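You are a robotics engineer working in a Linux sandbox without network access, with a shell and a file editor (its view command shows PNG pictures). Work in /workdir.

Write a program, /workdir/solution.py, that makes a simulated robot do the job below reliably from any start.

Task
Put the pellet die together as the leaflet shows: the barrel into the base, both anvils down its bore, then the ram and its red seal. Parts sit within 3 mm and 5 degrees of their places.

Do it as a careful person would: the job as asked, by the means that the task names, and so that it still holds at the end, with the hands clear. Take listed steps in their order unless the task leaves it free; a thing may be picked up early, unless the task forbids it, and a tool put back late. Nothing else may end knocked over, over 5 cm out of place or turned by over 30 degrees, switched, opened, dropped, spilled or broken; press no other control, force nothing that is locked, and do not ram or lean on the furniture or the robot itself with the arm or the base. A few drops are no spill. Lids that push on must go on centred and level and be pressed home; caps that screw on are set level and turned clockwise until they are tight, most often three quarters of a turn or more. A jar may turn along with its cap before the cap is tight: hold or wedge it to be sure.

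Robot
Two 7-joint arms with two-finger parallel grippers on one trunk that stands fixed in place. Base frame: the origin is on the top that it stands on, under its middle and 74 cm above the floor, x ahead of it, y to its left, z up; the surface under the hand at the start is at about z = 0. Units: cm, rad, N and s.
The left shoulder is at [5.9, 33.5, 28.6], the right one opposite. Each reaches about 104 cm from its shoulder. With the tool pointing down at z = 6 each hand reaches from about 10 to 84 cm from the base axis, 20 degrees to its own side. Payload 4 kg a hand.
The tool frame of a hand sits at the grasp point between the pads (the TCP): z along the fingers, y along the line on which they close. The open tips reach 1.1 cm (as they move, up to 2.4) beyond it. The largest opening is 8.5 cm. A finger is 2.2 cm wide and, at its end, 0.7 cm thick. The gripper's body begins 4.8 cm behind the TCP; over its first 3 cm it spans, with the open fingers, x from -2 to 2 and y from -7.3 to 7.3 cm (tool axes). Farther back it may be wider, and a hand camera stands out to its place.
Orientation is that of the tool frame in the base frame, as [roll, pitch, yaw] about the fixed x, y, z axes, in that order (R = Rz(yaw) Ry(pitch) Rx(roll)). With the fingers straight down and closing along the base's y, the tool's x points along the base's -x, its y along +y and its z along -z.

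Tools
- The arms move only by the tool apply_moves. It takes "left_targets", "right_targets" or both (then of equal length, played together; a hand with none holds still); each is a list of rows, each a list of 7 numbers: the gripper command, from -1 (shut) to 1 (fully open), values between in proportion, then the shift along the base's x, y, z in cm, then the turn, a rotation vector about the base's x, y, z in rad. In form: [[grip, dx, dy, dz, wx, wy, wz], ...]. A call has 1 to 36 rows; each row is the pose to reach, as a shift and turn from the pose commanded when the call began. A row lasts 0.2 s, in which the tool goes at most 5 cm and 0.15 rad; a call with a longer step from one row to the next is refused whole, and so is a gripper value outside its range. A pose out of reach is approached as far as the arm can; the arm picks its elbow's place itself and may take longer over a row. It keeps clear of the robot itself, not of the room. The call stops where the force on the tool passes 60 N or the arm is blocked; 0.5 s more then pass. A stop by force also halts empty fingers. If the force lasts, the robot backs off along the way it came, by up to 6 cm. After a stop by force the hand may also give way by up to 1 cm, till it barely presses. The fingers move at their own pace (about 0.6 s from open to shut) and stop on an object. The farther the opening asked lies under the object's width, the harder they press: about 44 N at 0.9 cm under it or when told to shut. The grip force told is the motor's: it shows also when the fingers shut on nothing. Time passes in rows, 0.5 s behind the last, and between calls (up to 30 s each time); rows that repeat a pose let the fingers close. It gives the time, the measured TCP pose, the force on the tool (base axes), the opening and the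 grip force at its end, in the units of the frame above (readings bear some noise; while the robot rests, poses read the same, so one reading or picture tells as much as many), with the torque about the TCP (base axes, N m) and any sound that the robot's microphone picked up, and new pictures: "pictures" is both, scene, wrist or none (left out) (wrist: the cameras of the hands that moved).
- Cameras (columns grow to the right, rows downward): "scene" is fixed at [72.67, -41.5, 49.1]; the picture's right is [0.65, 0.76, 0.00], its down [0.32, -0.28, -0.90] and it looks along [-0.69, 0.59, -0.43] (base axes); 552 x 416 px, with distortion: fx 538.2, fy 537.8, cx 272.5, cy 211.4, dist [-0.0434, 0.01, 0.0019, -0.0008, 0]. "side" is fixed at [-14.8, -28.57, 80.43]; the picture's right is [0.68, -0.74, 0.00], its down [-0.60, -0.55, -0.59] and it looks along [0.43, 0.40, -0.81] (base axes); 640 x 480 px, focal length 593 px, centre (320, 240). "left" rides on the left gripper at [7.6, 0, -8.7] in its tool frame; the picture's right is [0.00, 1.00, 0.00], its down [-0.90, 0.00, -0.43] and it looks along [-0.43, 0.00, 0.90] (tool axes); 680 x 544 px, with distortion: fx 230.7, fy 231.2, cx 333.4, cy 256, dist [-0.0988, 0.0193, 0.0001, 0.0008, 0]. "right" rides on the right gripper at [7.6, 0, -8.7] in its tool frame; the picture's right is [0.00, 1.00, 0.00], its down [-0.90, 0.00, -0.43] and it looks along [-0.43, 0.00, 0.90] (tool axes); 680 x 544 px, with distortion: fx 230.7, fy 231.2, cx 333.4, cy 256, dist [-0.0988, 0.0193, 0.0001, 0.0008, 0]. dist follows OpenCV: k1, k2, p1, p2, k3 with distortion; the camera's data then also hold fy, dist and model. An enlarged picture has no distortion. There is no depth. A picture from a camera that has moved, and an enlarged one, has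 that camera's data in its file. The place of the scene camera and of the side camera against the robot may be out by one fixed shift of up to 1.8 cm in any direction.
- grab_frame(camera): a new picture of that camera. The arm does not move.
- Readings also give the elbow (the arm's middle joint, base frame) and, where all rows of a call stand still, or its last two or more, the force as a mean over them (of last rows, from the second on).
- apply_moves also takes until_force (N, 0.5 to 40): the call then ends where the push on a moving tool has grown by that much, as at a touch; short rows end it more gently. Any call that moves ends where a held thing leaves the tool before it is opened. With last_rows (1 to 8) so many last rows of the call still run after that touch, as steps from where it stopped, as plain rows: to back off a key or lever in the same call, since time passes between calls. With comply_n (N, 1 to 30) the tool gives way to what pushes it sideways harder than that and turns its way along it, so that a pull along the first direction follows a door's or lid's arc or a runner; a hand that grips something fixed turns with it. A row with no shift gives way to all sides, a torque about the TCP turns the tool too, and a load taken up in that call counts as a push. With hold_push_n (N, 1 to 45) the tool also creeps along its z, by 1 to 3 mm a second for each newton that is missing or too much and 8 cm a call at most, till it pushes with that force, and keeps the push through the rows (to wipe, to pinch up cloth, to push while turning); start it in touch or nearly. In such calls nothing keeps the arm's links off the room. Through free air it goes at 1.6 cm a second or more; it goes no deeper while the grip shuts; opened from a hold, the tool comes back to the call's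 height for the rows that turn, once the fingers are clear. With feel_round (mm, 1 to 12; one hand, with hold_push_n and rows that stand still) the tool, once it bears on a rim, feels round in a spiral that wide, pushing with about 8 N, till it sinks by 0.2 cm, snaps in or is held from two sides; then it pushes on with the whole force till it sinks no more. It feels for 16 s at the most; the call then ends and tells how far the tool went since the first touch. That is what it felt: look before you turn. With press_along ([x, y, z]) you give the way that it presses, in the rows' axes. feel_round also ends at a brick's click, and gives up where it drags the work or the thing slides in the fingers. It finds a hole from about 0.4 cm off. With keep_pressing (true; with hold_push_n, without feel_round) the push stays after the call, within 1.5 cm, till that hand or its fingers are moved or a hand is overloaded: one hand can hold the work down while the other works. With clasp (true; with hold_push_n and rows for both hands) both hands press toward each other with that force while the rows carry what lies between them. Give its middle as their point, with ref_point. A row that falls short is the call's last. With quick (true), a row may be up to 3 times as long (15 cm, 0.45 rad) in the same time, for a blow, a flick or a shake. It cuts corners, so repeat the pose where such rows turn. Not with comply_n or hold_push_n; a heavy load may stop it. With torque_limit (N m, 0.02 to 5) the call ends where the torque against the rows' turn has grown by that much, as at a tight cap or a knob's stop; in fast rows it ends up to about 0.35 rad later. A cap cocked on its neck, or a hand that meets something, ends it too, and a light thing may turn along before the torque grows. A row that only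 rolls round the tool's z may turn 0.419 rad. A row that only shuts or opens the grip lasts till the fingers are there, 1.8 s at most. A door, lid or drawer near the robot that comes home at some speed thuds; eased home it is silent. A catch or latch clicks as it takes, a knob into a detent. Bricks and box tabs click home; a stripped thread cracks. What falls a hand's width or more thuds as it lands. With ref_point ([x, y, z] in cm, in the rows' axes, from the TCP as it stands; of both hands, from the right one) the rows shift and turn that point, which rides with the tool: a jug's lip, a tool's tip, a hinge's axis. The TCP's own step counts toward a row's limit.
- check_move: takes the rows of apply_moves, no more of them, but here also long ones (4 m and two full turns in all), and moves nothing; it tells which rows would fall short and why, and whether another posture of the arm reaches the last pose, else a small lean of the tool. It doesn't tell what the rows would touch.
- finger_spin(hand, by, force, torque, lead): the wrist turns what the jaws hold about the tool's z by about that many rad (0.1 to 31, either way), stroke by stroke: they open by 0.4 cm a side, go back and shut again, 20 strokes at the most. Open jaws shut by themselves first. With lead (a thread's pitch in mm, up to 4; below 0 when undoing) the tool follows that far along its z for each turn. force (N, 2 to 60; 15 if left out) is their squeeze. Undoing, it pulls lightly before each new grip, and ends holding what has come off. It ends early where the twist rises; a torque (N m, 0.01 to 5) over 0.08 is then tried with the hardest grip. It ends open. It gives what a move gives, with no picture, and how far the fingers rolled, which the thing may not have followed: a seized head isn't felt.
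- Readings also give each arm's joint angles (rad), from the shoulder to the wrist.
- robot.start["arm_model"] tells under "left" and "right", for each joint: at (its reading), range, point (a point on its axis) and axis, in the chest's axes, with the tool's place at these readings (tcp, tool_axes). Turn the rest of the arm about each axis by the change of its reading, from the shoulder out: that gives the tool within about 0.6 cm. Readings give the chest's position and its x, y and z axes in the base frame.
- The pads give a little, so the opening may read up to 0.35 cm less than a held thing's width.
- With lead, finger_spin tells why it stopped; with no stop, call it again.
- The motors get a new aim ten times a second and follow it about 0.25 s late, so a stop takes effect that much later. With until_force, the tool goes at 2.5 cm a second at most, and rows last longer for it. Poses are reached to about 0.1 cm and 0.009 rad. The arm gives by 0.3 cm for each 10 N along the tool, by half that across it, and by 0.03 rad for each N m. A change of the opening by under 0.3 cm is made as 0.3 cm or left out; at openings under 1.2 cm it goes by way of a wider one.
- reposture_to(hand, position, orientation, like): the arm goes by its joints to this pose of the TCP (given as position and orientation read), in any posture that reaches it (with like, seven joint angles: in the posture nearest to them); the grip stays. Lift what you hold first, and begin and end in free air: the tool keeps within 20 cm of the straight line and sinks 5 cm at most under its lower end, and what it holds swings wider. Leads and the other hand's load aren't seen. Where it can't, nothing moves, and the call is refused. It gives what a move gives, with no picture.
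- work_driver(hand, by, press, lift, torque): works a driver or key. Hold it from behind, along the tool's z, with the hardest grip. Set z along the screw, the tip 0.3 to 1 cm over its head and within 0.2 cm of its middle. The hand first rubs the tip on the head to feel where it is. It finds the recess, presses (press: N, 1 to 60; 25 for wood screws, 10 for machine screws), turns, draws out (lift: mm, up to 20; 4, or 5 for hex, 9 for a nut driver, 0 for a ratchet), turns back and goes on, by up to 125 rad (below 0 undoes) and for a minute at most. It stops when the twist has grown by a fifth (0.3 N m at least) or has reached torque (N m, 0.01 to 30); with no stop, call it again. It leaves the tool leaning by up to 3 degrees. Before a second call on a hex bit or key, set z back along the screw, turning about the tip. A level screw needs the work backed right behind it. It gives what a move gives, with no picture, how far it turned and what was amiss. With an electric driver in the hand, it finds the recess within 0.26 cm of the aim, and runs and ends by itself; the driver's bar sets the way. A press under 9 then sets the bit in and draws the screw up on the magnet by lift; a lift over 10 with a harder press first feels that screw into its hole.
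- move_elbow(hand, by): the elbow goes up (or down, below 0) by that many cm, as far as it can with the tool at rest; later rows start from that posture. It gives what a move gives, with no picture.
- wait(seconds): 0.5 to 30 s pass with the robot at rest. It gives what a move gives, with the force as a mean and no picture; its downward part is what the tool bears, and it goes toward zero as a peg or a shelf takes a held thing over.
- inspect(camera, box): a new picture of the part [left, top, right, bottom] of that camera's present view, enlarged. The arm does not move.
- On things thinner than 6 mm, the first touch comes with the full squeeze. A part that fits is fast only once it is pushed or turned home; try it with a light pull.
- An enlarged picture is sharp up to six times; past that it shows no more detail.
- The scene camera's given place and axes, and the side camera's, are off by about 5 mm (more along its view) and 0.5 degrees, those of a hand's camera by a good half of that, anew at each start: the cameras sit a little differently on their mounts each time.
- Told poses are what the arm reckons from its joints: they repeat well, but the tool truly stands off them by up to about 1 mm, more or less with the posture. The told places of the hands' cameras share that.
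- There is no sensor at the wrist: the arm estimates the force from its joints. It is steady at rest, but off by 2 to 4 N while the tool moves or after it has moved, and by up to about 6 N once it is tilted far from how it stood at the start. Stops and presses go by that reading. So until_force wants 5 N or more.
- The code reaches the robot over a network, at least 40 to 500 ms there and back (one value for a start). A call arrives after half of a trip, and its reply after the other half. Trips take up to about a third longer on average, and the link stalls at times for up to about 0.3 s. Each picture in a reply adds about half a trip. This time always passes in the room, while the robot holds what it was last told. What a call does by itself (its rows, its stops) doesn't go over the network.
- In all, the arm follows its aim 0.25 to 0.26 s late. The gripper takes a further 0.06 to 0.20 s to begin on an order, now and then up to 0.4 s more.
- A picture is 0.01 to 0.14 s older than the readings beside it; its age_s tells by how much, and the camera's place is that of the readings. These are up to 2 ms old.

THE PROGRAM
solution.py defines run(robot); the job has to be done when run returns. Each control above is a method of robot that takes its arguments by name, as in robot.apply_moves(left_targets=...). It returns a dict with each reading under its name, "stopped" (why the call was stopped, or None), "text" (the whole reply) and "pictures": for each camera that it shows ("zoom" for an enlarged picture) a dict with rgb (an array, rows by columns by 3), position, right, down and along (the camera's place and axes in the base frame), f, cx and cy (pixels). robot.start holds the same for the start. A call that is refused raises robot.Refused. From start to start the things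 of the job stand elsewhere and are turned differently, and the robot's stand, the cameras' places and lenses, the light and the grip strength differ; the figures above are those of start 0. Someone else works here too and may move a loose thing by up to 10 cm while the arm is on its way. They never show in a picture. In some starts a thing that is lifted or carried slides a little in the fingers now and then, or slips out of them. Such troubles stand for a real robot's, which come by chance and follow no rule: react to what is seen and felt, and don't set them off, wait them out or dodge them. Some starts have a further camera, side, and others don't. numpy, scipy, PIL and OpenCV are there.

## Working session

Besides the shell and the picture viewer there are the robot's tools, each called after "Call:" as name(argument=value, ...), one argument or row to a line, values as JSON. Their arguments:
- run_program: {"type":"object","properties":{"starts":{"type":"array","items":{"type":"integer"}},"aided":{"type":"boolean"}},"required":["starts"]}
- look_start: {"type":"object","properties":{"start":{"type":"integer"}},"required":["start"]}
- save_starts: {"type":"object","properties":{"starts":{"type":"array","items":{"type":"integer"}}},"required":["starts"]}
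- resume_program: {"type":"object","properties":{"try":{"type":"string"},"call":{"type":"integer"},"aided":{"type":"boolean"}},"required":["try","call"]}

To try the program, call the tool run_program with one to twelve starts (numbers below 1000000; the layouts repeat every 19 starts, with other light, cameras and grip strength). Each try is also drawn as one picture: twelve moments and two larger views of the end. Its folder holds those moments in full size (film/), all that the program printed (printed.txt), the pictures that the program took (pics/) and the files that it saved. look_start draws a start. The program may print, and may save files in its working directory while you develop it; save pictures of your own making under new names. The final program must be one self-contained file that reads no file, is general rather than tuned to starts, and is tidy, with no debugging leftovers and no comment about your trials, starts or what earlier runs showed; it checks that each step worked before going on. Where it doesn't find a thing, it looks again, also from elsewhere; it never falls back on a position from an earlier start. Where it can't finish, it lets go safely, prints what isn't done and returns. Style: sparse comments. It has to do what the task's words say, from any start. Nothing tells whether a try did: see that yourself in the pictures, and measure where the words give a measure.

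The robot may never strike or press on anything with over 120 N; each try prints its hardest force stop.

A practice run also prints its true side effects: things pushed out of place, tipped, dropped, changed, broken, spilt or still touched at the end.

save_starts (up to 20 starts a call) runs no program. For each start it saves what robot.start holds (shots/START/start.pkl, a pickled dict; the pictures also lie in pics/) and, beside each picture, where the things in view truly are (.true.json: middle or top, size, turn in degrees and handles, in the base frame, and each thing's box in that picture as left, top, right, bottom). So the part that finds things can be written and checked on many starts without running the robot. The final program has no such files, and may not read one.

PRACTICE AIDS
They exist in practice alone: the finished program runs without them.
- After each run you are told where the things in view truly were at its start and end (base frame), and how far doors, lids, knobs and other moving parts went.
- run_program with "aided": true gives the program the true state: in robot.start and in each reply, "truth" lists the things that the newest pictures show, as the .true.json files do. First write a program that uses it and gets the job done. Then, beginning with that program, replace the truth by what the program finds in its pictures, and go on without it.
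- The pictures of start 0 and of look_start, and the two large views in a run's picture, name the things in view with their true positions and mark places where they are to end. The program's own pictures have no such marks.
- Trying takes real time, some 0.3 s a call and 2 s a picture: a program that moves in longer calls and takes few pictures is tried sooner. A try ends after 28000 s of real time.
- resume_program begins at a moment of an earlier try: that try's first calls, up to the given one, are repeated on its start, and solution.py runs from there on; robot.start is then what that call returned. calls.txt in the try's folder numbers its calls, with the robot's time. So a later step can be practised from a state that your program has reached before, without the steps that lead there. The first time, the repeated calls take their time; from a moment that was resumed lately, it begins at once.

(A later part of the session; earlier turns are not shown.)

```bash
cd /workdir && sed -n 1,420p solution.py
```

```text
"""Assemble the pellet die: barrel into the base, two anvils, the ram, then the red seal.

Units are cm, rad and N. A pose is a 4x4 matrix; a part's axis is its pose's z.
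"""
import itertools
from contextlib import suppress
from dataclasses import dataclass, field
from functools import cached_property, lru_cache

import cv2
import numpy as np
from numpy.lib.stride_tricks import sliding_window_view
from scipy.spatial import ConvexHull
from scipy.spatial.transform import Rotation

X, Y, UP = np.eye(3)


# ---------------------------------------------------------------- geometry

def unit(v):
    return v / np.maximum(np.linalg.norm(v, axis=-1, keepdims=True), 1e-9)


def wrap(angle):
    return (angle + np.pi) % (2 * np.pi) - np.pi


def heading(angle):
    return np.array([np.cos(angle), np.sin(angle), 0.0])


def bearing(v):
    return np.arctan2(v[1], v[0])


def pose(position=(0, 0, 0), turn=(0, 0, 0)):
    m = np.eye(4)
    m[:3, :3] = cv2.Rodrigues(np.array(turn, float))[0]
    m[:3, 3] = position
    return m


def along(position, axis):
    """The pose at `position` whose z is `axis`."""
    cross = np.cross(UP, axis)
    hinge = unit(cross) if cross.any() else X
    return pose(position, hinge * np.arctan2(np.linalg.norm(cross), axis[2]))


def shifted(m, by):
    m = m.copy()
    m[:3, 3] += by
    return m


def apply(m, points):
    return np.asarray(points) @ m[:3, :3].T + m[:3, 3]


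def turn_between(a, b):
    return Rotation.from_matrix(b[:3, :3] @ a[:3, :3].T).as_rotvec()


def swing_between(a, b):
    return np.linalg.norm(turn_between(a, b))


def gap(a, b):
    return np.linalg.norm(a[:3, 3] - b[:3, 3])


def flat_gap(a, b):
    return np.linalg.norm(a[:2, 3] - b[:2, 3])


def tilt(m):
    return np.arccos(min(abs(m[2, 2]), 1))


def upward(m):
    return m[:3, 2] * (np.sign(m[2, 2]) or 1)


def circle(n):
    angle = np.arange(n) * 2 * np.pi / n
    return np.column_stack([np.cos(angle), np.sin(angle), np.zeros(n)])


def segments(pairs, spacing):
    """Points and tangents along straight edges."""
    points, tangents = [], []
    for a, b in np.asarray(pairs, float):
        n = max(2, int(np.linalg.norm(b - a) / spacing))
        points.append(a + np.outer((np.arange(n) + 0.5) / n, b - a))
        tangents.append(np.tile(unit(b - a), (n, 1)))
    return np.vstack(points), np.vstack(tangents)


def joined(edge_sets):
    return tuple(np.vstack(column) for column in zip(*edge_sets))


class Solid:
    """A convex body, as the planes that bound it."""

    def __init__(self, corners):
        self.corners = np.asarray(corners, float)
        self.hull = ConvexHull(self.corners)
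        self.planes = np.unique(self.hull.equations.round(5), axis=0)
        self.low, self.high = self.corners.min(0), self.corners.max(0)

    def placed(self, at):
        return Solid(apply(at, self.corners))

    def distance(self, points):
        return (points @ self.planes[:, :3].T + self.planes[:, 3]).max(-1)

    def hides(self, eye, points):
        start = self.planes[:, :3] @ eye + self.planes[:, 3]
        end = points @ self.planes[:, :3].T + self.planes[:, 3]
        cut = start / np.where(start == end, 1e-9, start - end)
        enter = np.where(start > 0, np.where(end < 0, cut, np.inf), 0).max(-1)
        leave = np.where((start <= 0) & (end > 0), cut, 1).min(-1)
        return enter < leave

    def wires(self, spacing):
        pairs = {tuple(sorted(p)) for face in self.hull.simplices for p in itertools.combinations(face, 2)}
        inner, _ = segments(self.corners[sorted(pairs)], spacing)
        return np.vstack([self.corners[self.hull.vertices], inner])


def grid(*ranges):
    return list(itertools.product(*ranges))


def box(*ranges):
    return Solid(grid(*ranges))


def rod(a, b, radius, sides=16):
    a, b = np.array(a, float), np.array(b, float)
    ring = apply(along(a, unit(b - a)), radius * circle(sides))
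    return Solid(np.vstack([ring, ring + b - a]))


def hidden_by(solids, eye, points):
    hidden = np.zeros(len(points), bool)
    for solid in solids:
        hidden |= solid.hides(eye, points)
    return hidden


def clearances(points, solids, limit):
    """The least distance from the points to each solid, up to `limit`."""
    low, high = points.min(0) - limit, points.max(0) + limit
    return np.array([min(limit, s.distance(points).min()) if np.all((s.high > low) & (s.low < high)) else limit
                     for s in solids])


# ---------------------------------------------------------------- shapes

@dataclass(eq=False)
class Part:
    """A turned part, with its origin in its middle."""
    name: str
    radius: float
    height: float
    chamfer: float
    bore: float = 0.0
    bore_chamfer: float = 0.0
    bands: tuple = ()

    @cached_property
    def solid(self):
        end = (self.height / 2 - 0.02) * UP
        return rod(-end, end, self.radius - 0.02)

    @cached_property
    def flank(self):
        heights = np.linspace(-self.height / 2, self.height / 2, 17)
        return np.array([self.radius * way + z * UP for way, z in grid(circle(24), heights)])

    @property
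    def extent(self):
        return np.hypot(self.radius, self.height / 2)

    def middle_height(self, lean):
        return self.radius * np.sin(lean) + self.height / 2 * np.cos(lean)

    def edges(self, eye, n=48):
        """Points and tangents of the rims and flanks that are seen from `eye`."""
        r, h, c, k = self.radius, self.height / 2, self.chamfer, self.bore_chamfer
        out = circle(n)
        around = out[:, [1, 0, 2]] * [-1, 1, 0]
        rims = [(r, z, [(1, 0)]) for z in self.bands]
        for s in (1, -1):
            rims += [(r - c, s * h, [(0, s), (1, s)]), (r, s * (h - c), [(1, 0), (1, s)])]
            if self.bore and s * eye[2] > h:
                rims += [(self.bore + k, s * h, [(0, s)]), (self.bore, s * (h - k), [(-1, s)])]
        edges = []
        for radius, z, faces in rims:
            seen = np.any([a * (out @ eye - radius) + b * (eye[2] - z) > 0 for a, b in faces], 0)
            edges.append((radius * out[seen] + z * UP, around[seen]))
        reach = np.hypot(*eye[:2])
        if reach > 1.5 * r:
            count = np.clip(self.height * reach / np.linalg.norm(eye) * n / (2 * np.pi * r), 2, n / 2)
            feet = [r * heading(bearing(eye) + s * np.arccos(r / reach)) for s in (1, -1)]
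            edges.append(segments([(f - (h - c) * UP, f + (h - c) * UP) for f in feet], self.height / count))
        return joined(edges)


BASE = Part("base", 3.6, 2.4, 0.045, 2.03, 0.12)
BARREL = Part("barrel", 2.0, 4.0, 0.055, 0.665, 0.12, bands=(-0.245, 0.15))
ANVIL = Part("anvil", 0.65, 1.0, 0.05)
RAM = Part("ram", 0.65, 5.8, 0.1)
SEAL = Part("seal", 1.3, 1.0, 0.05, 0.675, 0.1)


class Squeezed:
    """A soft part that is pressed oval, by the share `loss` along the direction `across`."""

    def __init__(self, part, across, loss):
        sideways = np.cross(across, UP)
        self.part = part
        self.stretch = np.eye(3) - loss * np.outer(across, across) + 0.012 * np.outer(sideways, sideways)

    def edges(self, eye, n=48):
        return tuple(a @ self.stretch for a in self.part.edges(eye, n))


class Polished:
    """A steel part seen from the side, with the streaks that run along its flank."""

    def __init__(self, part):
        self.part = part

    def edges(self, eye, n=48):
        end = (self.part.height / 2 - 0.1) * UP
        feet = [self.part.radius * heading(bearing(eye) + a) for a in np.linspace(-1.1, 1.1, 6)]
        streaks = segments([(f - end, f + end) for f in feet], 10 * self.part.radius / n)
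        return joined([self.part.edges(eye, n), streaks])


class Stack:
    """Parts on one axis, each with the height of its middle over the stack's origin."""

    def __init__(self, layers):
        self.layers = layers

    def edges(self, eye, n=48):
        edges = []
        for i, (part, z) in enumerate(self.layers):
            points, tangents = part.edges(eye - z * UP, n)
            points = points + z * UP
            shown = np.ones(len(points), bool)
            for other, level in self.layers[:i] + self.layers[i + 1:]:
                shown &= ~other.solid.hides(eye - level * UP, points - level * UP)
            edges.append((points[shown], tangents[shown]))
        return joined(edges)


class Holder:
    """The blue plate with the ram's socket; its origin is on the table."""
    half, top = np.array([9.0, 6.0]), 0.8
    socket, socket_radius, socket_top = np.array([6.0, 2.5, 0.0]), 1.4, 2.4

    def edges(self, eye, n=48):
        plate = [(x * self.half[0], y * self.half[1], self.top) for x, y in ((1, 1), (-1, 1), (-1, -1), (1, -1))]
        label = [((-4, y, self.top), (4, y, self.top)) for y in (-5.8, -4.75)]
        out = circle(n // 2)
        rim = self.socket + self.socket_radius * out + self.socket_top * UP
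        return joined([segments(list(zip(plate, plate[1:] + plate[:1])) + label, 30 / n), (rim, np.cross(UP, out))])

    def rim(self, at, point):
        """How far the point lies beyond the plate's rim, and the way that leads out from the plate there."""
        local = apply(np.linalg.inv(at), point)[:2]
        beyond = np.abs(local) - self.half
        way = unit(np.maximum(beyond, 0) + 1e-6 * (beyond == beyond.max()))
        return beyond @ way, at[:3, :2] @ (way * np.sign(local))

    def headroom(self, at, points):
        """The least height over the plate of those points that lie well within its rim."""
        local = apply(np.linalg.inv(at), points)
        return np.min(local[np.all(np.abs(local[:, :2]) < self.half - 0.25, 1), 2], initial=np.inf) - self.top

    def on_label(self, at, points):
        local = apply(np.linalg.inv(at), points)
        return (np.abs(local[:, 0]) < 4.8) & (np.abs(local[:, 1] + 5.3) < 1)

    def solids(self, at):
        plate = box(*[(-h, h) for h in self.half], (0, self.top - 0.02))
        socket = rod(self.socket, self.socket + self.socket_top * UP, self.socket_radius)
        return plate.placed(at), socket.placed(at)


HOLDER = Holder()
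PAD_HALF, PAD_LENGTH, PAD_CORNER, PAD_RUBBER, PAD_THICKNESS = 1.1, 3.75, 0.5, 0.158, 0.66


def tip_reach(width):
    """How far the finger tips stand beyond the TCP."""
    return np.interp(width, [0, 1.3, 2.6, 4, 5, 6, 7.3, 8.5], [2.42, 2.44, 2.39, 2.25, 2.09, 1.89, 1.53, 1.09])


class Pads:
    """The finger pads in the tool's frame."""

    def __init__(self, width):
        self.width = width

    def edges(self, eye, n=48):
        half, r, tip = PAD_HALF, PAD_CORNER, tip_reach(self.width)
        root, pairs = tip - PAD_LENGTH, []
        centre = np.array([half - r, 0, tip - r])
        sight = unit((centre - eye) * [1, 0, 1])
        crown = centre + r * np.array([sight[2], 0, -sight[0]])
        for s in (1, -1):
            face, seam, back = (s * (self.width / 2 + d) for d in (0, PAD_RUBBER, PAD_THICKNESS))
            pairs += [((half, y, root + 0.1), (half, y, tip - r - 0.1)) for y in (seam, back)]
            pairs += [((half, seam, root), (half, back, root)),
                      ((-half, face, root + 1.2), (-half, face, tip - r - 0.1)),
                      ((half - r - 0.1, face, tip), (r + 0.1 - half, face, tip)),
                      (crown + (face + s * 0.1) * Y, crown + (back - s * 0.1) * Y)]
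        return joined(segments([p], np.linalg.norm(np.subtract(*p)) * 4 / n) for p in pairs)


# ---------------------------------------------------------------- pictures

class View:
    """A picture with its camera model; `frame` has the axes right, down and along."""

    def __init__(self, picture, frame=None):
        self.picture, self.rgb = picture, picture["rgb"]
        if frame is None:
            frame = np.eye(4)
            frame[:3] = np.column_stack([picture[k] for k in ("right", "down", "along", "position")])
        self.frame, self.eye = frame, frame[:3, 3]
        self.f = np.array([picture["f"], picture.get("fy", picture["f"])])
        self.centre = np.array([picture["cx"], picture["cy"]]) - 0.5
        self.dist = np.asarray(picture.get("dist", np.zeros(5)), float)
        self.size = np.array(self.rgb.shape[1::-1])

    @lru_cache(maxsize=3)
    def shrunk(self, factor):
        size = np.rint(self.size * min(factor, 1)).astype(int)
        ratio = size / self.size
        (f, fy), (cx, cy) = self.f * ratio, (self.centre + 0.5) * ratio
        rgb = cv2.resize(self.rgb, size.tolist(), interpolation=cv2.INTER_AREA)
        return View(dict(rgb=rgb, f=f, fy=fy, cx=cx, cy=cy, dist=self.dist), self.frame)

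    def project(self, points):
        local = (np.asarray(points) - self.eye) @ self.frame[:3, :3]
        xy = local[..., :2] / np.maximum(local[..., 2:], 1e-3)
        r2 = np.minimum(np.sum(xy ** 2, -1, keepdims=True), 9)
        k1, k2, p1, p2 = self.dist[:4]
        skew = 2 * xy * (xy @ [p2, p1])[..., None] + r2 * [p2, p1]
        return (xy * (1 + k1 * r2 + k2 * r2 ** 2) + skew) * self.f + self.centre

    def on_plane(self, pixels, z):
        xy = (np.asarray(pixels, float).reshape(-1, 1, 2) - self.centre) / self.f
        xy = cv2.undistortPoints(xy, np.eye(3), self.dist).reshape(-1, 2)
        rays = np.column_stack([xy, np.ones(len(xy))]) @ self.frame[:3, :3].T
        return self.eye + rays * ((z - self.eye[2]) / np.minimum(rays[:, 2:], -1e-3))

    def inside(self, pixels, margin=2):
        return np.all((pixels >= margin) & (pixels < self.size - 1 - margin), -1)

    def scale(self, point):
        """Pixels for each cm at `point`."""
        return self.f[0] / max((point - self.eye) @ self.frame[:3, 2], 1.0)

    def trace(self, points, tangents):
        pixels = self.project(points)
        t = unit(self.project(points + 0.01 * tangents) - pixels)
        return pixels, t[:, ::-1] * [1, -1]

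    @property
    def channels(self):
        return cv2.split(cv2.GaussianBlur(self.rgb.astype(np.float32), (0, 0), 0.7))

    @cached_property
    def redness(self):
        r, g, b = self.channels
        return (r - g) / (r + g + 20) * (r > b)

    @cached_property
    def warmth(self):
        r, _, b = self.channels
        return (r - b) / (r + b + 20)

    def sample(self, image, points):
        pixels = np.clip(self.project(points), 0, self.size - 1).astype(int)
        return image[pixels[..., 1], pixels[..., 0]]

    @cached_property
    def tone(self):
        return cv2.GaussianBlur(22 * np.sqrt(self.rgb.astype(np.float32) + 8), (0, 0), 0.9)

    @cached_property
    def gradients(self):
        gx = cv2.Sobel(self.tone, cv2.CV_32F, 1, 0, scale=1 / 8)
        gy = cv2.Sobel(self.tone, cv2.CV_32F, 0, 1, scale=1 / 8)
        return (gx * gx).mean(2), (gy * gy).mean(2), (gx * gy).mean(2)

    @cached_property
    def grain(self):
        xx, yy, _ = self.gradients
        return max(1.0, 3 * float(np.sqrt(np.percentile((xx + yy)[::3, ::3], 35))))

    @cached_property
    def directions(self):
        """Edge directions as doubled angles, weighted by a strength that saturates."""
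        xx, yy, xy = self.gradients
        return (xx - yy + 2j * xy).astype(np.complex64) / (xx + yy + self.grain ** 2)

    def alignment(self, pixels, normals):
        """How well the picture's edges at these pixels run across the normals, from -1 to 1."""
        u, v = np.clip(np.rint(pixels), 0, self.size - 1).astype(int).T
        return (self.directions[v, u] * (normals @ [1, -1j]) ** 2).real
```

```bash
cd /workdir && sed -n 420,900p solution.py
```

```text
        return (self.directions[v, u] * (normals @ [1, -1j]) ** 2).real

    def streak_way(self, point, radius):
        """The level direction in which the streaks round `point` run."""
        ways = circle(120)[:60]
        patch = point + radius * np.vstack([k * circle(12) for k in (0.3, 0.6, 1)])
        return max(ways, key=lambda way: self.alignment(*self.trace(patch, way)).mean())

    def edge_offsets(self, pixels, normals, window):
        """For each point, the offset along its normal to the likeliest edge, and its weight."""
        steps = np.arange(-int(window) - 2, int(window) + 3)
        profile = 0
        for side in (-1.5, 0, 1.5):
            at = (pixels + side * normals[:, ::-1] * [1, -1])[:, None] + steps[:, None] * normals[:, None]
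            profile = profile + cv2.remap(self.tone, at.astype(np.float32), None, cv2.INTER_LINEAR,
                                          borderMode=cv2.BORDER_REPLICATE) / 3
        slope = np.sqrt(np.mean((profile[:, 2:] - profile[:, :-2]) ** 2, 2)) / 2
        before, here, after = slope[:, :-2], slope[:, 1:-1], slope[:, 2:]
        offset = steps[2:-2] + 0.5 * (before - after) / np.minimum(before - 2 * here + after, -1e-6)
        strength = ((here > before) & (here >= after)) * here ** 2 / (here ** 2 + (2 * self.grain) ** 2)
        best = np.argmax(strength * np.exp(-1.5 * (offset / window) ** 2), 1)[:, None]
        return np.take_along_axis(offset, best, 1)[:, 0], np.take_along_axis(strength, best, 1)[:, 0]


def visible_edges(view, shape, at, screens=(), n=48):
    """The shape's edge points in the picture, but for those behind the solids in `screens`."""
    points, tangents = shape.edges(apply(np.linalg.inv(at), view.eye), n)
    points, tangents = apply(at, points), tangents @ at[:3, :3].T
    pixels, normals = view.trace(points, tangents)
    keep = view.inside(pixels) & ~hidden_by(screens, view.eye, points)
    return points[keep], pixels[keep], normals[keep]


def share_in_view(view, shape, at, screens=()):
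    return len(visible_edges(view, shape, at, screens)[0]) / len(shape.edges(apply(np.linalg.inv(at), view.eye))[0])


def agreement(view, shape, at, screens=(), lacking=1.0):
    """The share of the shape's edges that the picture shows; `lacking` is the most it gets with one side missing."""
    points, pixels, normals = visible_edges(view, shape, at, screens)
    if len(points) < 40:
        return 0.0
    offset, strength = view.edge_offsets(pixels, normals, 2)
    aligned = view.alignment(pixels + np.clip(offset, -2, 2)[:, None] * normals, normals)
    shown = np.maximum(aligned, 0) ** 2 * (strength > 0) * np.exp(-(offset / 1.5) ** 2)
    outward = normals * np.sign(np.sum(normals * (pixels - view.project(at[:3, 3])), 1))[:, None]
    sides = [outward @ side[:2] > 0.7 for side in circle(12) if lacking < 1]
    return float(min([shown.mean()] + [lacking + 2 * shown[side].mean() for side in sides if side.sum() > 4]))


def sheen(view, part, at):
    """How well the streaks on a polished flank run along the part, and end where it ends."""
    facing, end = bearing(apply(np.linalg.inv(at), view.eye)), part.height / 2
    flank = [part.radius * heading(facing + a) for a in np.linspace(-1, 1, 21)]
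    if part.radius > 1:
        view = view.shrunk(1 / np.ceil(part.radius * view.scale(at[:3, 3]) / 35))

    def streaks(heights):
        return view.alignment(*view.trace(apply(at, [f + z * UP for f, z in grid(flank, heights)]), at[:3, 2])).mean()

    beyond = end + np.linspace(0.2, 0.7, 4)
    return streaks(end * np.array([-0.7, -0.35, 0.35, 0.7])) - max(0, streaks(beyond), streaks(-beyond))


def fit(view, shape, guess, sigma, window=8, screens=(), prior=None, axes=np.eye(3)):
    """Lay the shape's edges on the picture's; `sigma` is the prior's spread along and about `axes`."""
    prior = guess if prior is None else prior
    sigma, at = np.asarray(sigma, float), guess.copy()
    for w in np.geomspace(max(window, 2), 2, 7):
        points, pixels, normals = visible_edges(view, shape, at, screens, 72)
        if len(points) < 20:
            break
        offset, strength = view.edge_offsets(pixels, normals, w)
        motions = [np.broadcast_to(a, points.shape) for a in axes.T]
        motions += [np.cross(a, points - at[:3, 3]) for a in axes.T]
        jac = np.sum((view.project(points + 1e-3 * np.array(motions)) - pixels) * normals, 2).T / 1e-3
        away = np.r_[(at[:3, 3] - prior[:3, 3]) @ axes, turn_between(prior, at) @ axes]
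        step = np.zeros(6)
        for spread in (w, w / 2, w / 3):
            weight = strength / (1 + ((offset - jac @ step) / spread) ** 2) ** 2 / (2 * w) ** 2
            normal = jac.T @ (jac * weight[:, None]) + np.diag(sigma ** -2)
            step = np.linalg.solve(normal, jac.T @ (weight * offset) - away / sigma ** 2)
        at[:3, :3] = pose(turn=axes @ step[3:])[:3, :3] @ at[:3, :3]
        at[:3, 3] += axes @ step[:3]
    return at, agreement(view, shape, at, screens)


def best_fit(view, shape, guesses, sigma, window=8, **options):
    return max((fit(view, shape, guess, sigma, window, **options) for guess in guesses), key=lambda r: r[1])


def nudged(at, step, axes=(X, Y)):
    return [at] + [shifted(at, s * step * axis) for axis in axes for s in (1, -1)]


def search(view, shape, rests, wanted, part, count):
    """The poses at which the shape, of about the part's size, best matches the picture.

    Each of `rests` is a way in which the shape may stand at the origin; `wanted` tells
    for an array of positions whether they are to be tried.
    """
    pixels_per_cm = max(5, 12 / part.radius)
    small = view.shrunk(pixels_per_cm / view.scale(view.on_plane(view.size / 2, 0)[0]))
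    bins, pad, cell = 12, 64, int(np.clip(0.14 * small.f[0], 12, 90))
    turns = np.exp(-2j * np.pi * np.arange(bins) / bins).astype(np.complex64)
    match = (small.directions * turns[:, None, None]).real
    match = np.pad(match * np.abs(match), ((0, 0), (pad, pad + cell), (pad, pad + cell)))
    windows = sliding_window_view(match, (cell, cell), axis=(1, 2))
    found = []
    for corner in map(np.array, grid(*(range(0, n, cell) for n in small.size))):
        middle = corner + cell // 2
        probes = corner + cell * np.array(grid(*[np.linspace(0, 1, 4)] * 2))
        if not wanted(small.on_plane(probes, rests[0][2, 3])).any():
            continue
        for rest in rests:
            at = rest.copy()
            at[:3, 3] = small.on_plane(middle, rest[2, 3])[0]
            points, tangents = shape.edges(apply(np.linalg.inv(at), small.eye), 28)
            pixels, normals = small.trace(apply(at, points), tangents @ at[:3, :3].T)
            u, v = (np.clip(np.rint(pixels - middle), -pad, pad).astype(int) + corner + pad).T
            k = np.rint(np.angle(normals @ [1, 1j]) * bins / np.pi).astype(int) % bins
            _, once = np.unique((u // 3) * 4096 + v // 3, return_index=True)
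            scores = windows[k[once], v[once], u[once]].mean(0)
            peaks = (scores == cv2.dilate(scores, np.ones((9, 9)))) & (scores > 0.15)
            found += [(scores[row, col], corner + (col, row), rest) for row, col in np.argwhere(peaks)]
    poses = []
    for _, pixel, rest in sorted(found, key=lambda f: -f[0])[:60 * count]:
        at = rest.copy()
        at[:3, 3] = small.on_plane(pixel, rest[2, 3])[0]
        if len(poses) < count and sum(gap(at, p) < 8 / pixels_per_cm for p in poses) < 2 and wanted(at[None, :3, 3])[0]:
            poses.append(at)
    return poses


# ---------------------------------------------------------------- leaflet, nipple and holder

LEAFLET_SLOPE = np.array([0, 0.5, 0.866])
LEAFLET_MARKS = np.array([(x, -9.65, 0) + s * LEAFLET_SLOPE
                          for x, s in ((-1.7, 12.6), (-5.3, 9.6), (4.9, 9.0), (15.0, 5.4))])
LEAFLET = Solid([(x, y, z) for x in (-22.5, 22.5)
                 for y, z in ((-9.2, 0), (-9.2, 2), (4.3, 27.5), (7.5, 27.5), (11, 0))])


def find_leaflet(view):
    """The leaflet's pose from the red seals printed on it, and how well they match."""
    _, _, stats, blobs = cv2.connectedComponentsWithStats((view.redness > 0.27).astype(np.uint8))
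    areas, blobs = stats[1:, cv2.CC_STAT_AREA], blobs[1:]
    best = None, 0.0
    if not 3 <= len(blobs) < 400:
        return best
    spots = []
    for mark in LEAFLET_MARKS:
        points = view.on_plane(blobs, mark[2])
        sizes = areas / np.array([view.scale(p) for p in points]) ** 2
        spots.append(np.vstack([points[(sizes > 0.6) & (sizes < 9) & (areas > 4)], [1e3, 1e3, 0]]))
    for a, b in itertools.combinations(range(len(spots)), 2):
        span = LEAFLET_MARKS[b] - LEAFLET_MARKS[a]
        for p, q in grid(spots[a][:-1], spots[b][:-1]):
            if abs(np.linalg.norm(q - p) - np.linalg.norm(span)) > 1.2:
                continue
            at = pose(turn=(bearing(q - p) - bearing(span)) * UP)
            at[:3, 3] = (p + q) / 2 - apply(at, LEAFLET_MARKS[a] + span / 2)
            misses = [np.linalg.norm(s - m, axis=1).min() for s, m in zip(spots, apply(at, LEAFLET_MARKS))]
            score = sum(max(0, 1 - (miss / 1.3) ** 2) for miss in misses)
            in_front = (apply(np.linalg.inv(at), view.eye) - LEAFLET_MARKS[0]) @ np.cross(X, LEAFLET_SLOPE) > 0
            if in_front and score > best[1]:
                best = at, score
    return best


def find_nipple(view, at):
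    """The direction in which the brass nipple stands out of the base, or None."""
    brass, ways = (view.warmth > 0.25) & (view.redness < 0.27), circle(72)
    rings = at[:3, 3] + [ways * radius + z * UP for radius, z in grid(np.arange(3.9, 5.5, 0.3), (-0.2, 0.1))]
    counts = (view.sample(brass, rings) & view.inside(view.project(rings))).sum(0)
    return ways[np.argmax(counts)] if counts.max() >= 4 else None


def fit_holder(view, guess, screens, spread=0.5):
    sigma = [2 * spread, 2 * spread, 0.05, 0.002, 0.002, spread / 6]
    return fit(view, HOLDER, guess, sigma, spread * view.scale(guess[:3, 3]), screens)


def find_holder(view, screens):
    """The pose of the blue plate, and how well its edges match."""
    blue, best = -view.warmth, (None, 0.0)
    for level in np.clip(np.median(blue), -0.06, 0.06) + np.array([0.06, 0.1, 0.15]):
        mask = cv2.morphologyEx((blue > level).astype(np.uint8), cv2.MORPH_OPEN, np.ones((3, 3)))
        for outline in cv2.findContours(mask, cv2.RETR_EXTERNAL, cv2.CHAIN_APPROX_SIMPLE)[0]:
            if cv2.contourArea(outline) < 600:
                continue
            (x, y), sides, angle = cv2.minAreaRect(view.on_plane(outline, HOLDER.top)[:, :2].astype(np.float32))
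            if np.abs(np.sort(sides)[::-1] - 2 * HOLDER.half).max() > 3 or np.hypot(x, y) > 100:
                continue
            yaw = np.radians(angle) + (np.pi / 2 if sides[0] < sides[1] else 0)
            for turn in (yaw, yaw + np.pi):
                at, score = fit_holder(view, pose((x, y, 0), turn * UP), screens, 1.0)
                if score > best[1]:
                    best = at, score
    return best


# ---------------------------------------------------------------- arms

FULL_WIDTH, WRIST, UPPER_ARM, FOREARM = 8.5, 30.95, 42.08, 31.43
ELBOW_UP = [0, 0.4, 0, 1.5, 0, 1.3, 0]
DOWN = pose(turn=np.pi * X)
PALM = box((-2.2, 2.2), (-4.5, 4.5), (-9.8, -4.8))
TABLE = box((-200, 200), (-200, 200), (-50, -0.02))
POST = [rod((0, 0, 0), (0, 0, 9), 5.1), box((-11.2, 8.0), (-2.8, 2.8), (8.7, 11.3)),
        rod((0, 0, 11), (-13, 0, 60), 2.6)]


class Setback(Exception):
    """A step went wrong in a way that another attempt may mend."""


@lru_cache(maxsize=64)
def finger_solids(width):
    tip, solids = tip_reach(width), []
    for side in (1, -1):
        face, back = side * width / 2, side * (width / 2 + PAD_THICKNESS)
        solids.append(box((-PAD_HALF, PAD_HALF), (face, back), (tip - PAD_LENGTH, tip)))
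        solids.append(Solid(grid((-0.8, 0.8), (back, back + side * 0.5), (tip - 0.9,))
                            + grid((-0.8, 0.8), (back, back + side * 1.0), (tip - 3.6,))))
        solids.append(Solid(grid((-1.9, 1.9), (back, back + side * 1.0), (tip - 3.6,))
                            + grid((-2, 2), (face + side * 3.3,), (tip - 4.7,))
                            + grid((-2, 2), (side * 1.0, side * 6.9), (-7.5,))))
    return solids


@lru_cache(maxsize=64)
def hand_cloud(width):
    """Points on the outside of the hand, in the tool's frame."""
    body = [box((-2.2, 2.2), (-7.1, 7.1), (-9.8, -6.2)), box((-7, 10.2), (-2.1, 2.1), (-11.9, -7.7)),
            box((3.5, 8.2), (-5, 5), (-16.4, -13.1)), rod((0, 0, -8), (0, 0, -22), 4.4, 10),
            rod((0, 0, -22), (0, 0, -WRIST - 4.5), 5.5, 8)]
    fingers = [s.wires(spacing) for s, spacing in zip(finger_solids(width), (0.8, 0.8, 1.2) * 2)]
    return np.vstack(fingers + [s.wires(3.5) for s in body])


def tool_pose(position, yaw, swing=(0, 0, 0)):
    """A tool that points down, turned by `yaw` and then swung about its own axes."""
    return pose(position, yaw * UP) @ DOWN @ pose(turn=swing)


def yaw_and_swing(tool):
    swing = turn_between(np.eye(4), along((0, 0, 0), -tool[:3, 2]))
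    level = pose(turn=-swing) @ tool
    return bearing(level[:3, 0]), swing @ level[:3, :3]


def wrist_of(tool):
    return tool[:3, 3] - WRIST * tool[:3, 2]


def backed(tool, by):
    return shifted(tool, -by * tool[:3, 2])


def densified(path, step, turn):
    poses = []
    for a, b in zip(path, path[1:]):
        shift, swing = b[:3, 3] - a[:3, 3], turn_between(a, b)
        n = int(max(1, np.ceil(np.linalg.norm(shift) / step), np.ceil(np.linalg.norm(swing) / turn)))
        for k in np.arange(1, n + 1) / n:
            m = pose(turn=k * swing) @ a
            m[:3, 3] = a[:3, 3] + k * shift
            poses.append(m)
    return poses


class Hand:
    """One arm with its gripper and camera."""

    def __init__(self, robot, side):
        self.robot, self.side = robot, side
        self.reading, self.lens = robot.start, robot.start["pictures"][side]
        self.aim = self.measured()
        self.width = FULL_WIDTH
        self.mount = self.told_mount = np.linalg.inv(self.aim) @ View(self.lens).frame
        self.mount_score = 0.0
        foot, joint = np.array(robot.start["arm_model"][side]["point"][:2]) + robot.start["chest position"]
        self.shoulder = np.array([foot[0], foot[1], joint[2]])
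        outward = 0.6 * np.sign(self.shoulder[1])
        self.rest = tool_pose(self.shoulder + 33 * heading(outward) + 9 * UP, outward)
        self.load = self.held = self.hold = None
        self.trail = []

    def __getitem__(self, name):
        return np.array(self.reading[f"{self.side}_{name}"], float)

    def measured(self):
        return pose(self["position"], Rotation.from_euler("xyz", self["orientation"]).as_rotvec())

    @property
    def opening(self):
        return round(float(self["opening"]), 1)

    # ---- pictures

    def expected_view(self):
        return View(self.lens, self.aim @ self.mount)

    def view_of(self, picture):
        """The camera's told place is steadier than the told TCP, so the aim is taken from it."""
        self.aim = View(picture).frame @ np.linalg.inv(self.told_mount)
        return View(picture, self.aim @ self.mount)

    def look(self):
        return self.view_of(self.robot.grab_frame(camera=self.side)["pictures"][self.side])

    def enlarge(self, pixel, half_height):
        size = self.expected_view().size
        half = np.clip(half_height, size[1] / 12, size[1] / 2 - 2) * size / size[1]
        middle = np.clip(pixel, half + 1, size - half - 1)
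        reply = self.robot.inspect(camera=self.side, box=np.rint([*middle - half, *middle + half]).astype(int).tolist())
        return self.view_of(reply["pictures"]["zoom"])

    def zoom(self, point, radius):
        wide = self.expected_view()
        pixel = wide.project(point)
        if not wide.inside(pixel):
            return self.look()
        return self.enlarge(pixel, np.abs(wide.project(point + radius * wide.frame[:3, 1]) - pixel).max())

    def calibrate(self):
        """Find where the camera truly sits from how it sees the pads."""
        self.grip(3.0)
        view = View(self.zoom(apply(self.aim, 0.6 * UP), 2.3).picture, self.told_mount)
        options = dict(sigma=[0.5] * 3 + [0.004] * 3, prior=np.eye(4))
        for counts in ((1, 1, 1), (5, 5, 2)):
            offsets = np.multiply(grid(*(range(-n, n + 1) for n in counts)), (0.22, 0.22, 0.5))
            guesses = [pose(self.told_mount[:3, :3] @ offset) for offset in offsets]
            rough, score = best_fit(view, Pads(self["opening"]), guesses, window=18, **options)
            if score > 0.65:
                break
        at, score = max((fit(view, Pads(self["opening"] + d), rough, window=6, **options) for d in (-0.01, 0.01, 0.03)),
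                        key=lambda r: r[1])
        if score > max(self.mount_score, 0.45):
            self.mount, self.mount_score = np.linalg.inv(at) @ self.told_mount, score

    # ---- shape

    def fingers(self):
        return [s.placed(self.aim) for s in finger_solids(self.opening)]

    def screens(self):
        """What rides on the hand and hides things from its camera."""
        load = [self.load.part.solid.placed(self.aim @ self.held)] if self.load else []
        return self.fingers() + [PALM.placed(self.aim)] + load

    def cloud(self):
        points = hand_cloud(self.opening)
        return np.vstack([points, apply(self.held, self.load.part.solid.wires(1.0))]) if self.load else points

    def column(self):
        foot = self.shoulder * [1, 1, 0]
        return [rod(foot, self.shoulder, 4.9), rod(self.shoulder - 5.5 * UP, self.shoulder + 5.5 * UP, 7.0)]

    def links(self):
        elbow, wrist, tips = self["elbow"], wrist_of(self.aim), apply(self.aim, 3 * UP)
        return [rod(self.shoulder, elbow, 5.5, 8), rod(elbow, wrist, 5.5, 8), rod(wrist, tips, 9, 8)]

    # ---- reach

    def twist(self, tool):
        return wrap(yaw_and_swing(tool)[0] - bearing(wrist_of(tool) - self.shoulder))

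    def strain(self, tool):
        """How near the arm, with its elbow up, comes to its limits; infinite beyond them."""
        span = wrist_of(tool) - self.shoulder
        length = np.linalg.norm(span)
        if not 24.9 < length < 72.3:
            return np.inf
        out = span / length
        lift = unit(UP - out * out[2])
        ahead = (UPPER_ARM ** 2 - FOREARM ** 2 + length ** 2) / (2 * length)
        forearm = unit(span - ahead * out - np.sqrt(UPPER_ARM ** 2 - ahead ** 2) * lift)
        bend, twist = np.arccos(np.clip(forearm @ tool[:3, 2], -1, 1)), abs(self.twist(tool))
        if bend > 1.95 or twist > 2.8:
            return np.inf
        excess = (29 - length) / 3, (length - 66) / 4, (bend - 1.6) / 0.3, (0.35 - bend) / 0.25, (twist - 2.1) / 0.5
        return float(np.sum(np.maximum(excess, 0) ** 2))

    def crossing(self, a, b, curved):
        """A path on which the wrist's last joint stays clear of its stop."""
        (yaw, swing_a), (_, swing_b) = yaw_and_swing(a), yaw_and_swing(b)
        span_a, span_b = wrist_of(a) - self.shoulder, wrist_of(b) - self.shoulder
        sweep = wrap(bearing(span_b) - bearing(span_a))
        turn = sweep + self.twist(b) - self.twist(a)
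        count = int(2 + gap(a, b) / 3 + abs(turn) / 0.25 + np.linalg.norm(swing_b - swing_a) / 0.12)
        path = []
        for t in np.arange(1, count + 1) / count:
            m = tool_pose((1 - t) * a[:3, 3] + t * b[:3, 3], yaw + t * turn, (1 - t) * swing_a + t * swing_b)
            if curved:
                radius = (1 - t) * np.hypot(*span_a[:2]) + t * np.hypot(*span_b[:2])
                wrist = self.shoulder + radius * heading(bearing(span_a) + t * sweep)
                m = shifted(m, (wrist - wrist_of(m)) * [1, 1, 0])
            path.append(m)
        return path

    def route(self, goal, solids, lowest=0.0):
        """Legs that lead up, across and down without touching the solids, or None."""
        start, cloud = self.aim, self.cloud()

        def room(tool):
            return clearances(apply(tool, cloud), solids, 2.0).min()

        ends = [(end, room(end)) for end in (start, goal)]
        level = max(start[2, 3], goal[2, 3], lowest)
        best = None, -np.inf
        for rise, out, back, curved in sorted(grid((0, 4, 9, 16, 26), (0, 5, 11), (0, 5, 11), (False, True)), key=sum):
            a, b = backed(start, out), backed(goal, back)
            height = max(level + rise, a[2, 3], b[2, 3])
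            if rise and height > 48:
                continue
            top_a, top_b = (shifted(m, (height - m[2, 3]) * UP) for m in (a, b))
            legs = [densified([start, a, top_a], 2, 1), self.crossing(top_a, top_b, curved),
                    densified([top_b, b, goal], 2, 1)]
            slack = 0.0
            for tool in itertools.chain(*legs):
                free = room(tool)
                need = min([1.5] + [0.8 * r + 0.12 * gap(tool, end) for end, r in ends])
                slack = min(slack, free - need + 0.05)
                stuck = gap(tool, start) > 3 and self.strain(tool) == np.inf
                if stuck or slack <= best[1] or free < min([0.4] + [r - 0.1 for _, r in ends]):
                    break
            else:
                best = legs, slack
                if slack >= 0:
                    break
        return best[0]

    # ---- moves

    def rows(self, poses):
        rows, last = [], np.zeros(3)
        for m in poses:
            turn = turn_between(self.aim, m)
            last = min((turn + k * 2 * np.pi * unit(turn) for k in (-1, 0, 1)), key=lambda t: np.linalg.norm(t - last))
            rows.append([2 * self.width / FULL_WIDTH - 1, *(m[:3, 3] - self.aim[:3, 3]).tolist(), *last.tolist()])
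        return {f"{self.side}_targets": rows}

    def reaches(self, *paths):
        share = 34 // len(paths)
        poses = [path[i] for path in paths for i in np.unique(np.linspace(len(path) - 1, 0, share).round().astype(int))]
        try:
            text = self.robot.check_move(**self.rows(poses))["text"]
        except self.robot.Refused:
            return False
        return "every row is in reach" in text

    def play(self, path, step, **options):
        """Run through the poses; returns why the arm stopped on the way, or None."""
        poses = densified([self.aim] + list(path), step, 0.11)
        while poses:
            count = min(36, next((i for i, m in enumerate(poses) if swing_between(self.aim, m) > 1.6), 36))
            batch, poses = poses[:count], poses[count:]
            self.reading = self.robot.apply_moves(**self.rows(batch), **options)
            self.aim = batch[-1]
            if self.reading["stopped"]:
                self.aim = self.measured()
                return self.reading["stopped"]
        return None

    def move(self, *path, step=4.5, **options):
        """Go through free air."""
        step = min(step, 3.0) if self.load else step
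        stop = self.play(path, step, **options)
        if stop and "left the tool" in stop and not self.load:
            passed = int(np.argmin([gap(self.aim, m) for m in path]))
            stop = self.play(path[passed:], step, **options)
        reached = self.measured()
        if stop or gap(reached, self.aim) > 0.6 or swing_between(reached, self.aim) > 0.05:
            self.aim = reached
            raise Setback(f"the {self.side} arm stopped short: {stop or 'out of reach'}")

    def unwind(self):
        """Turn the last joint away from its stop, and bring a shoulder that leans backward round to the front."""
        sense = np.sign(self.robot.start["arm_model"][self.side]["axis"][-1][2])
```

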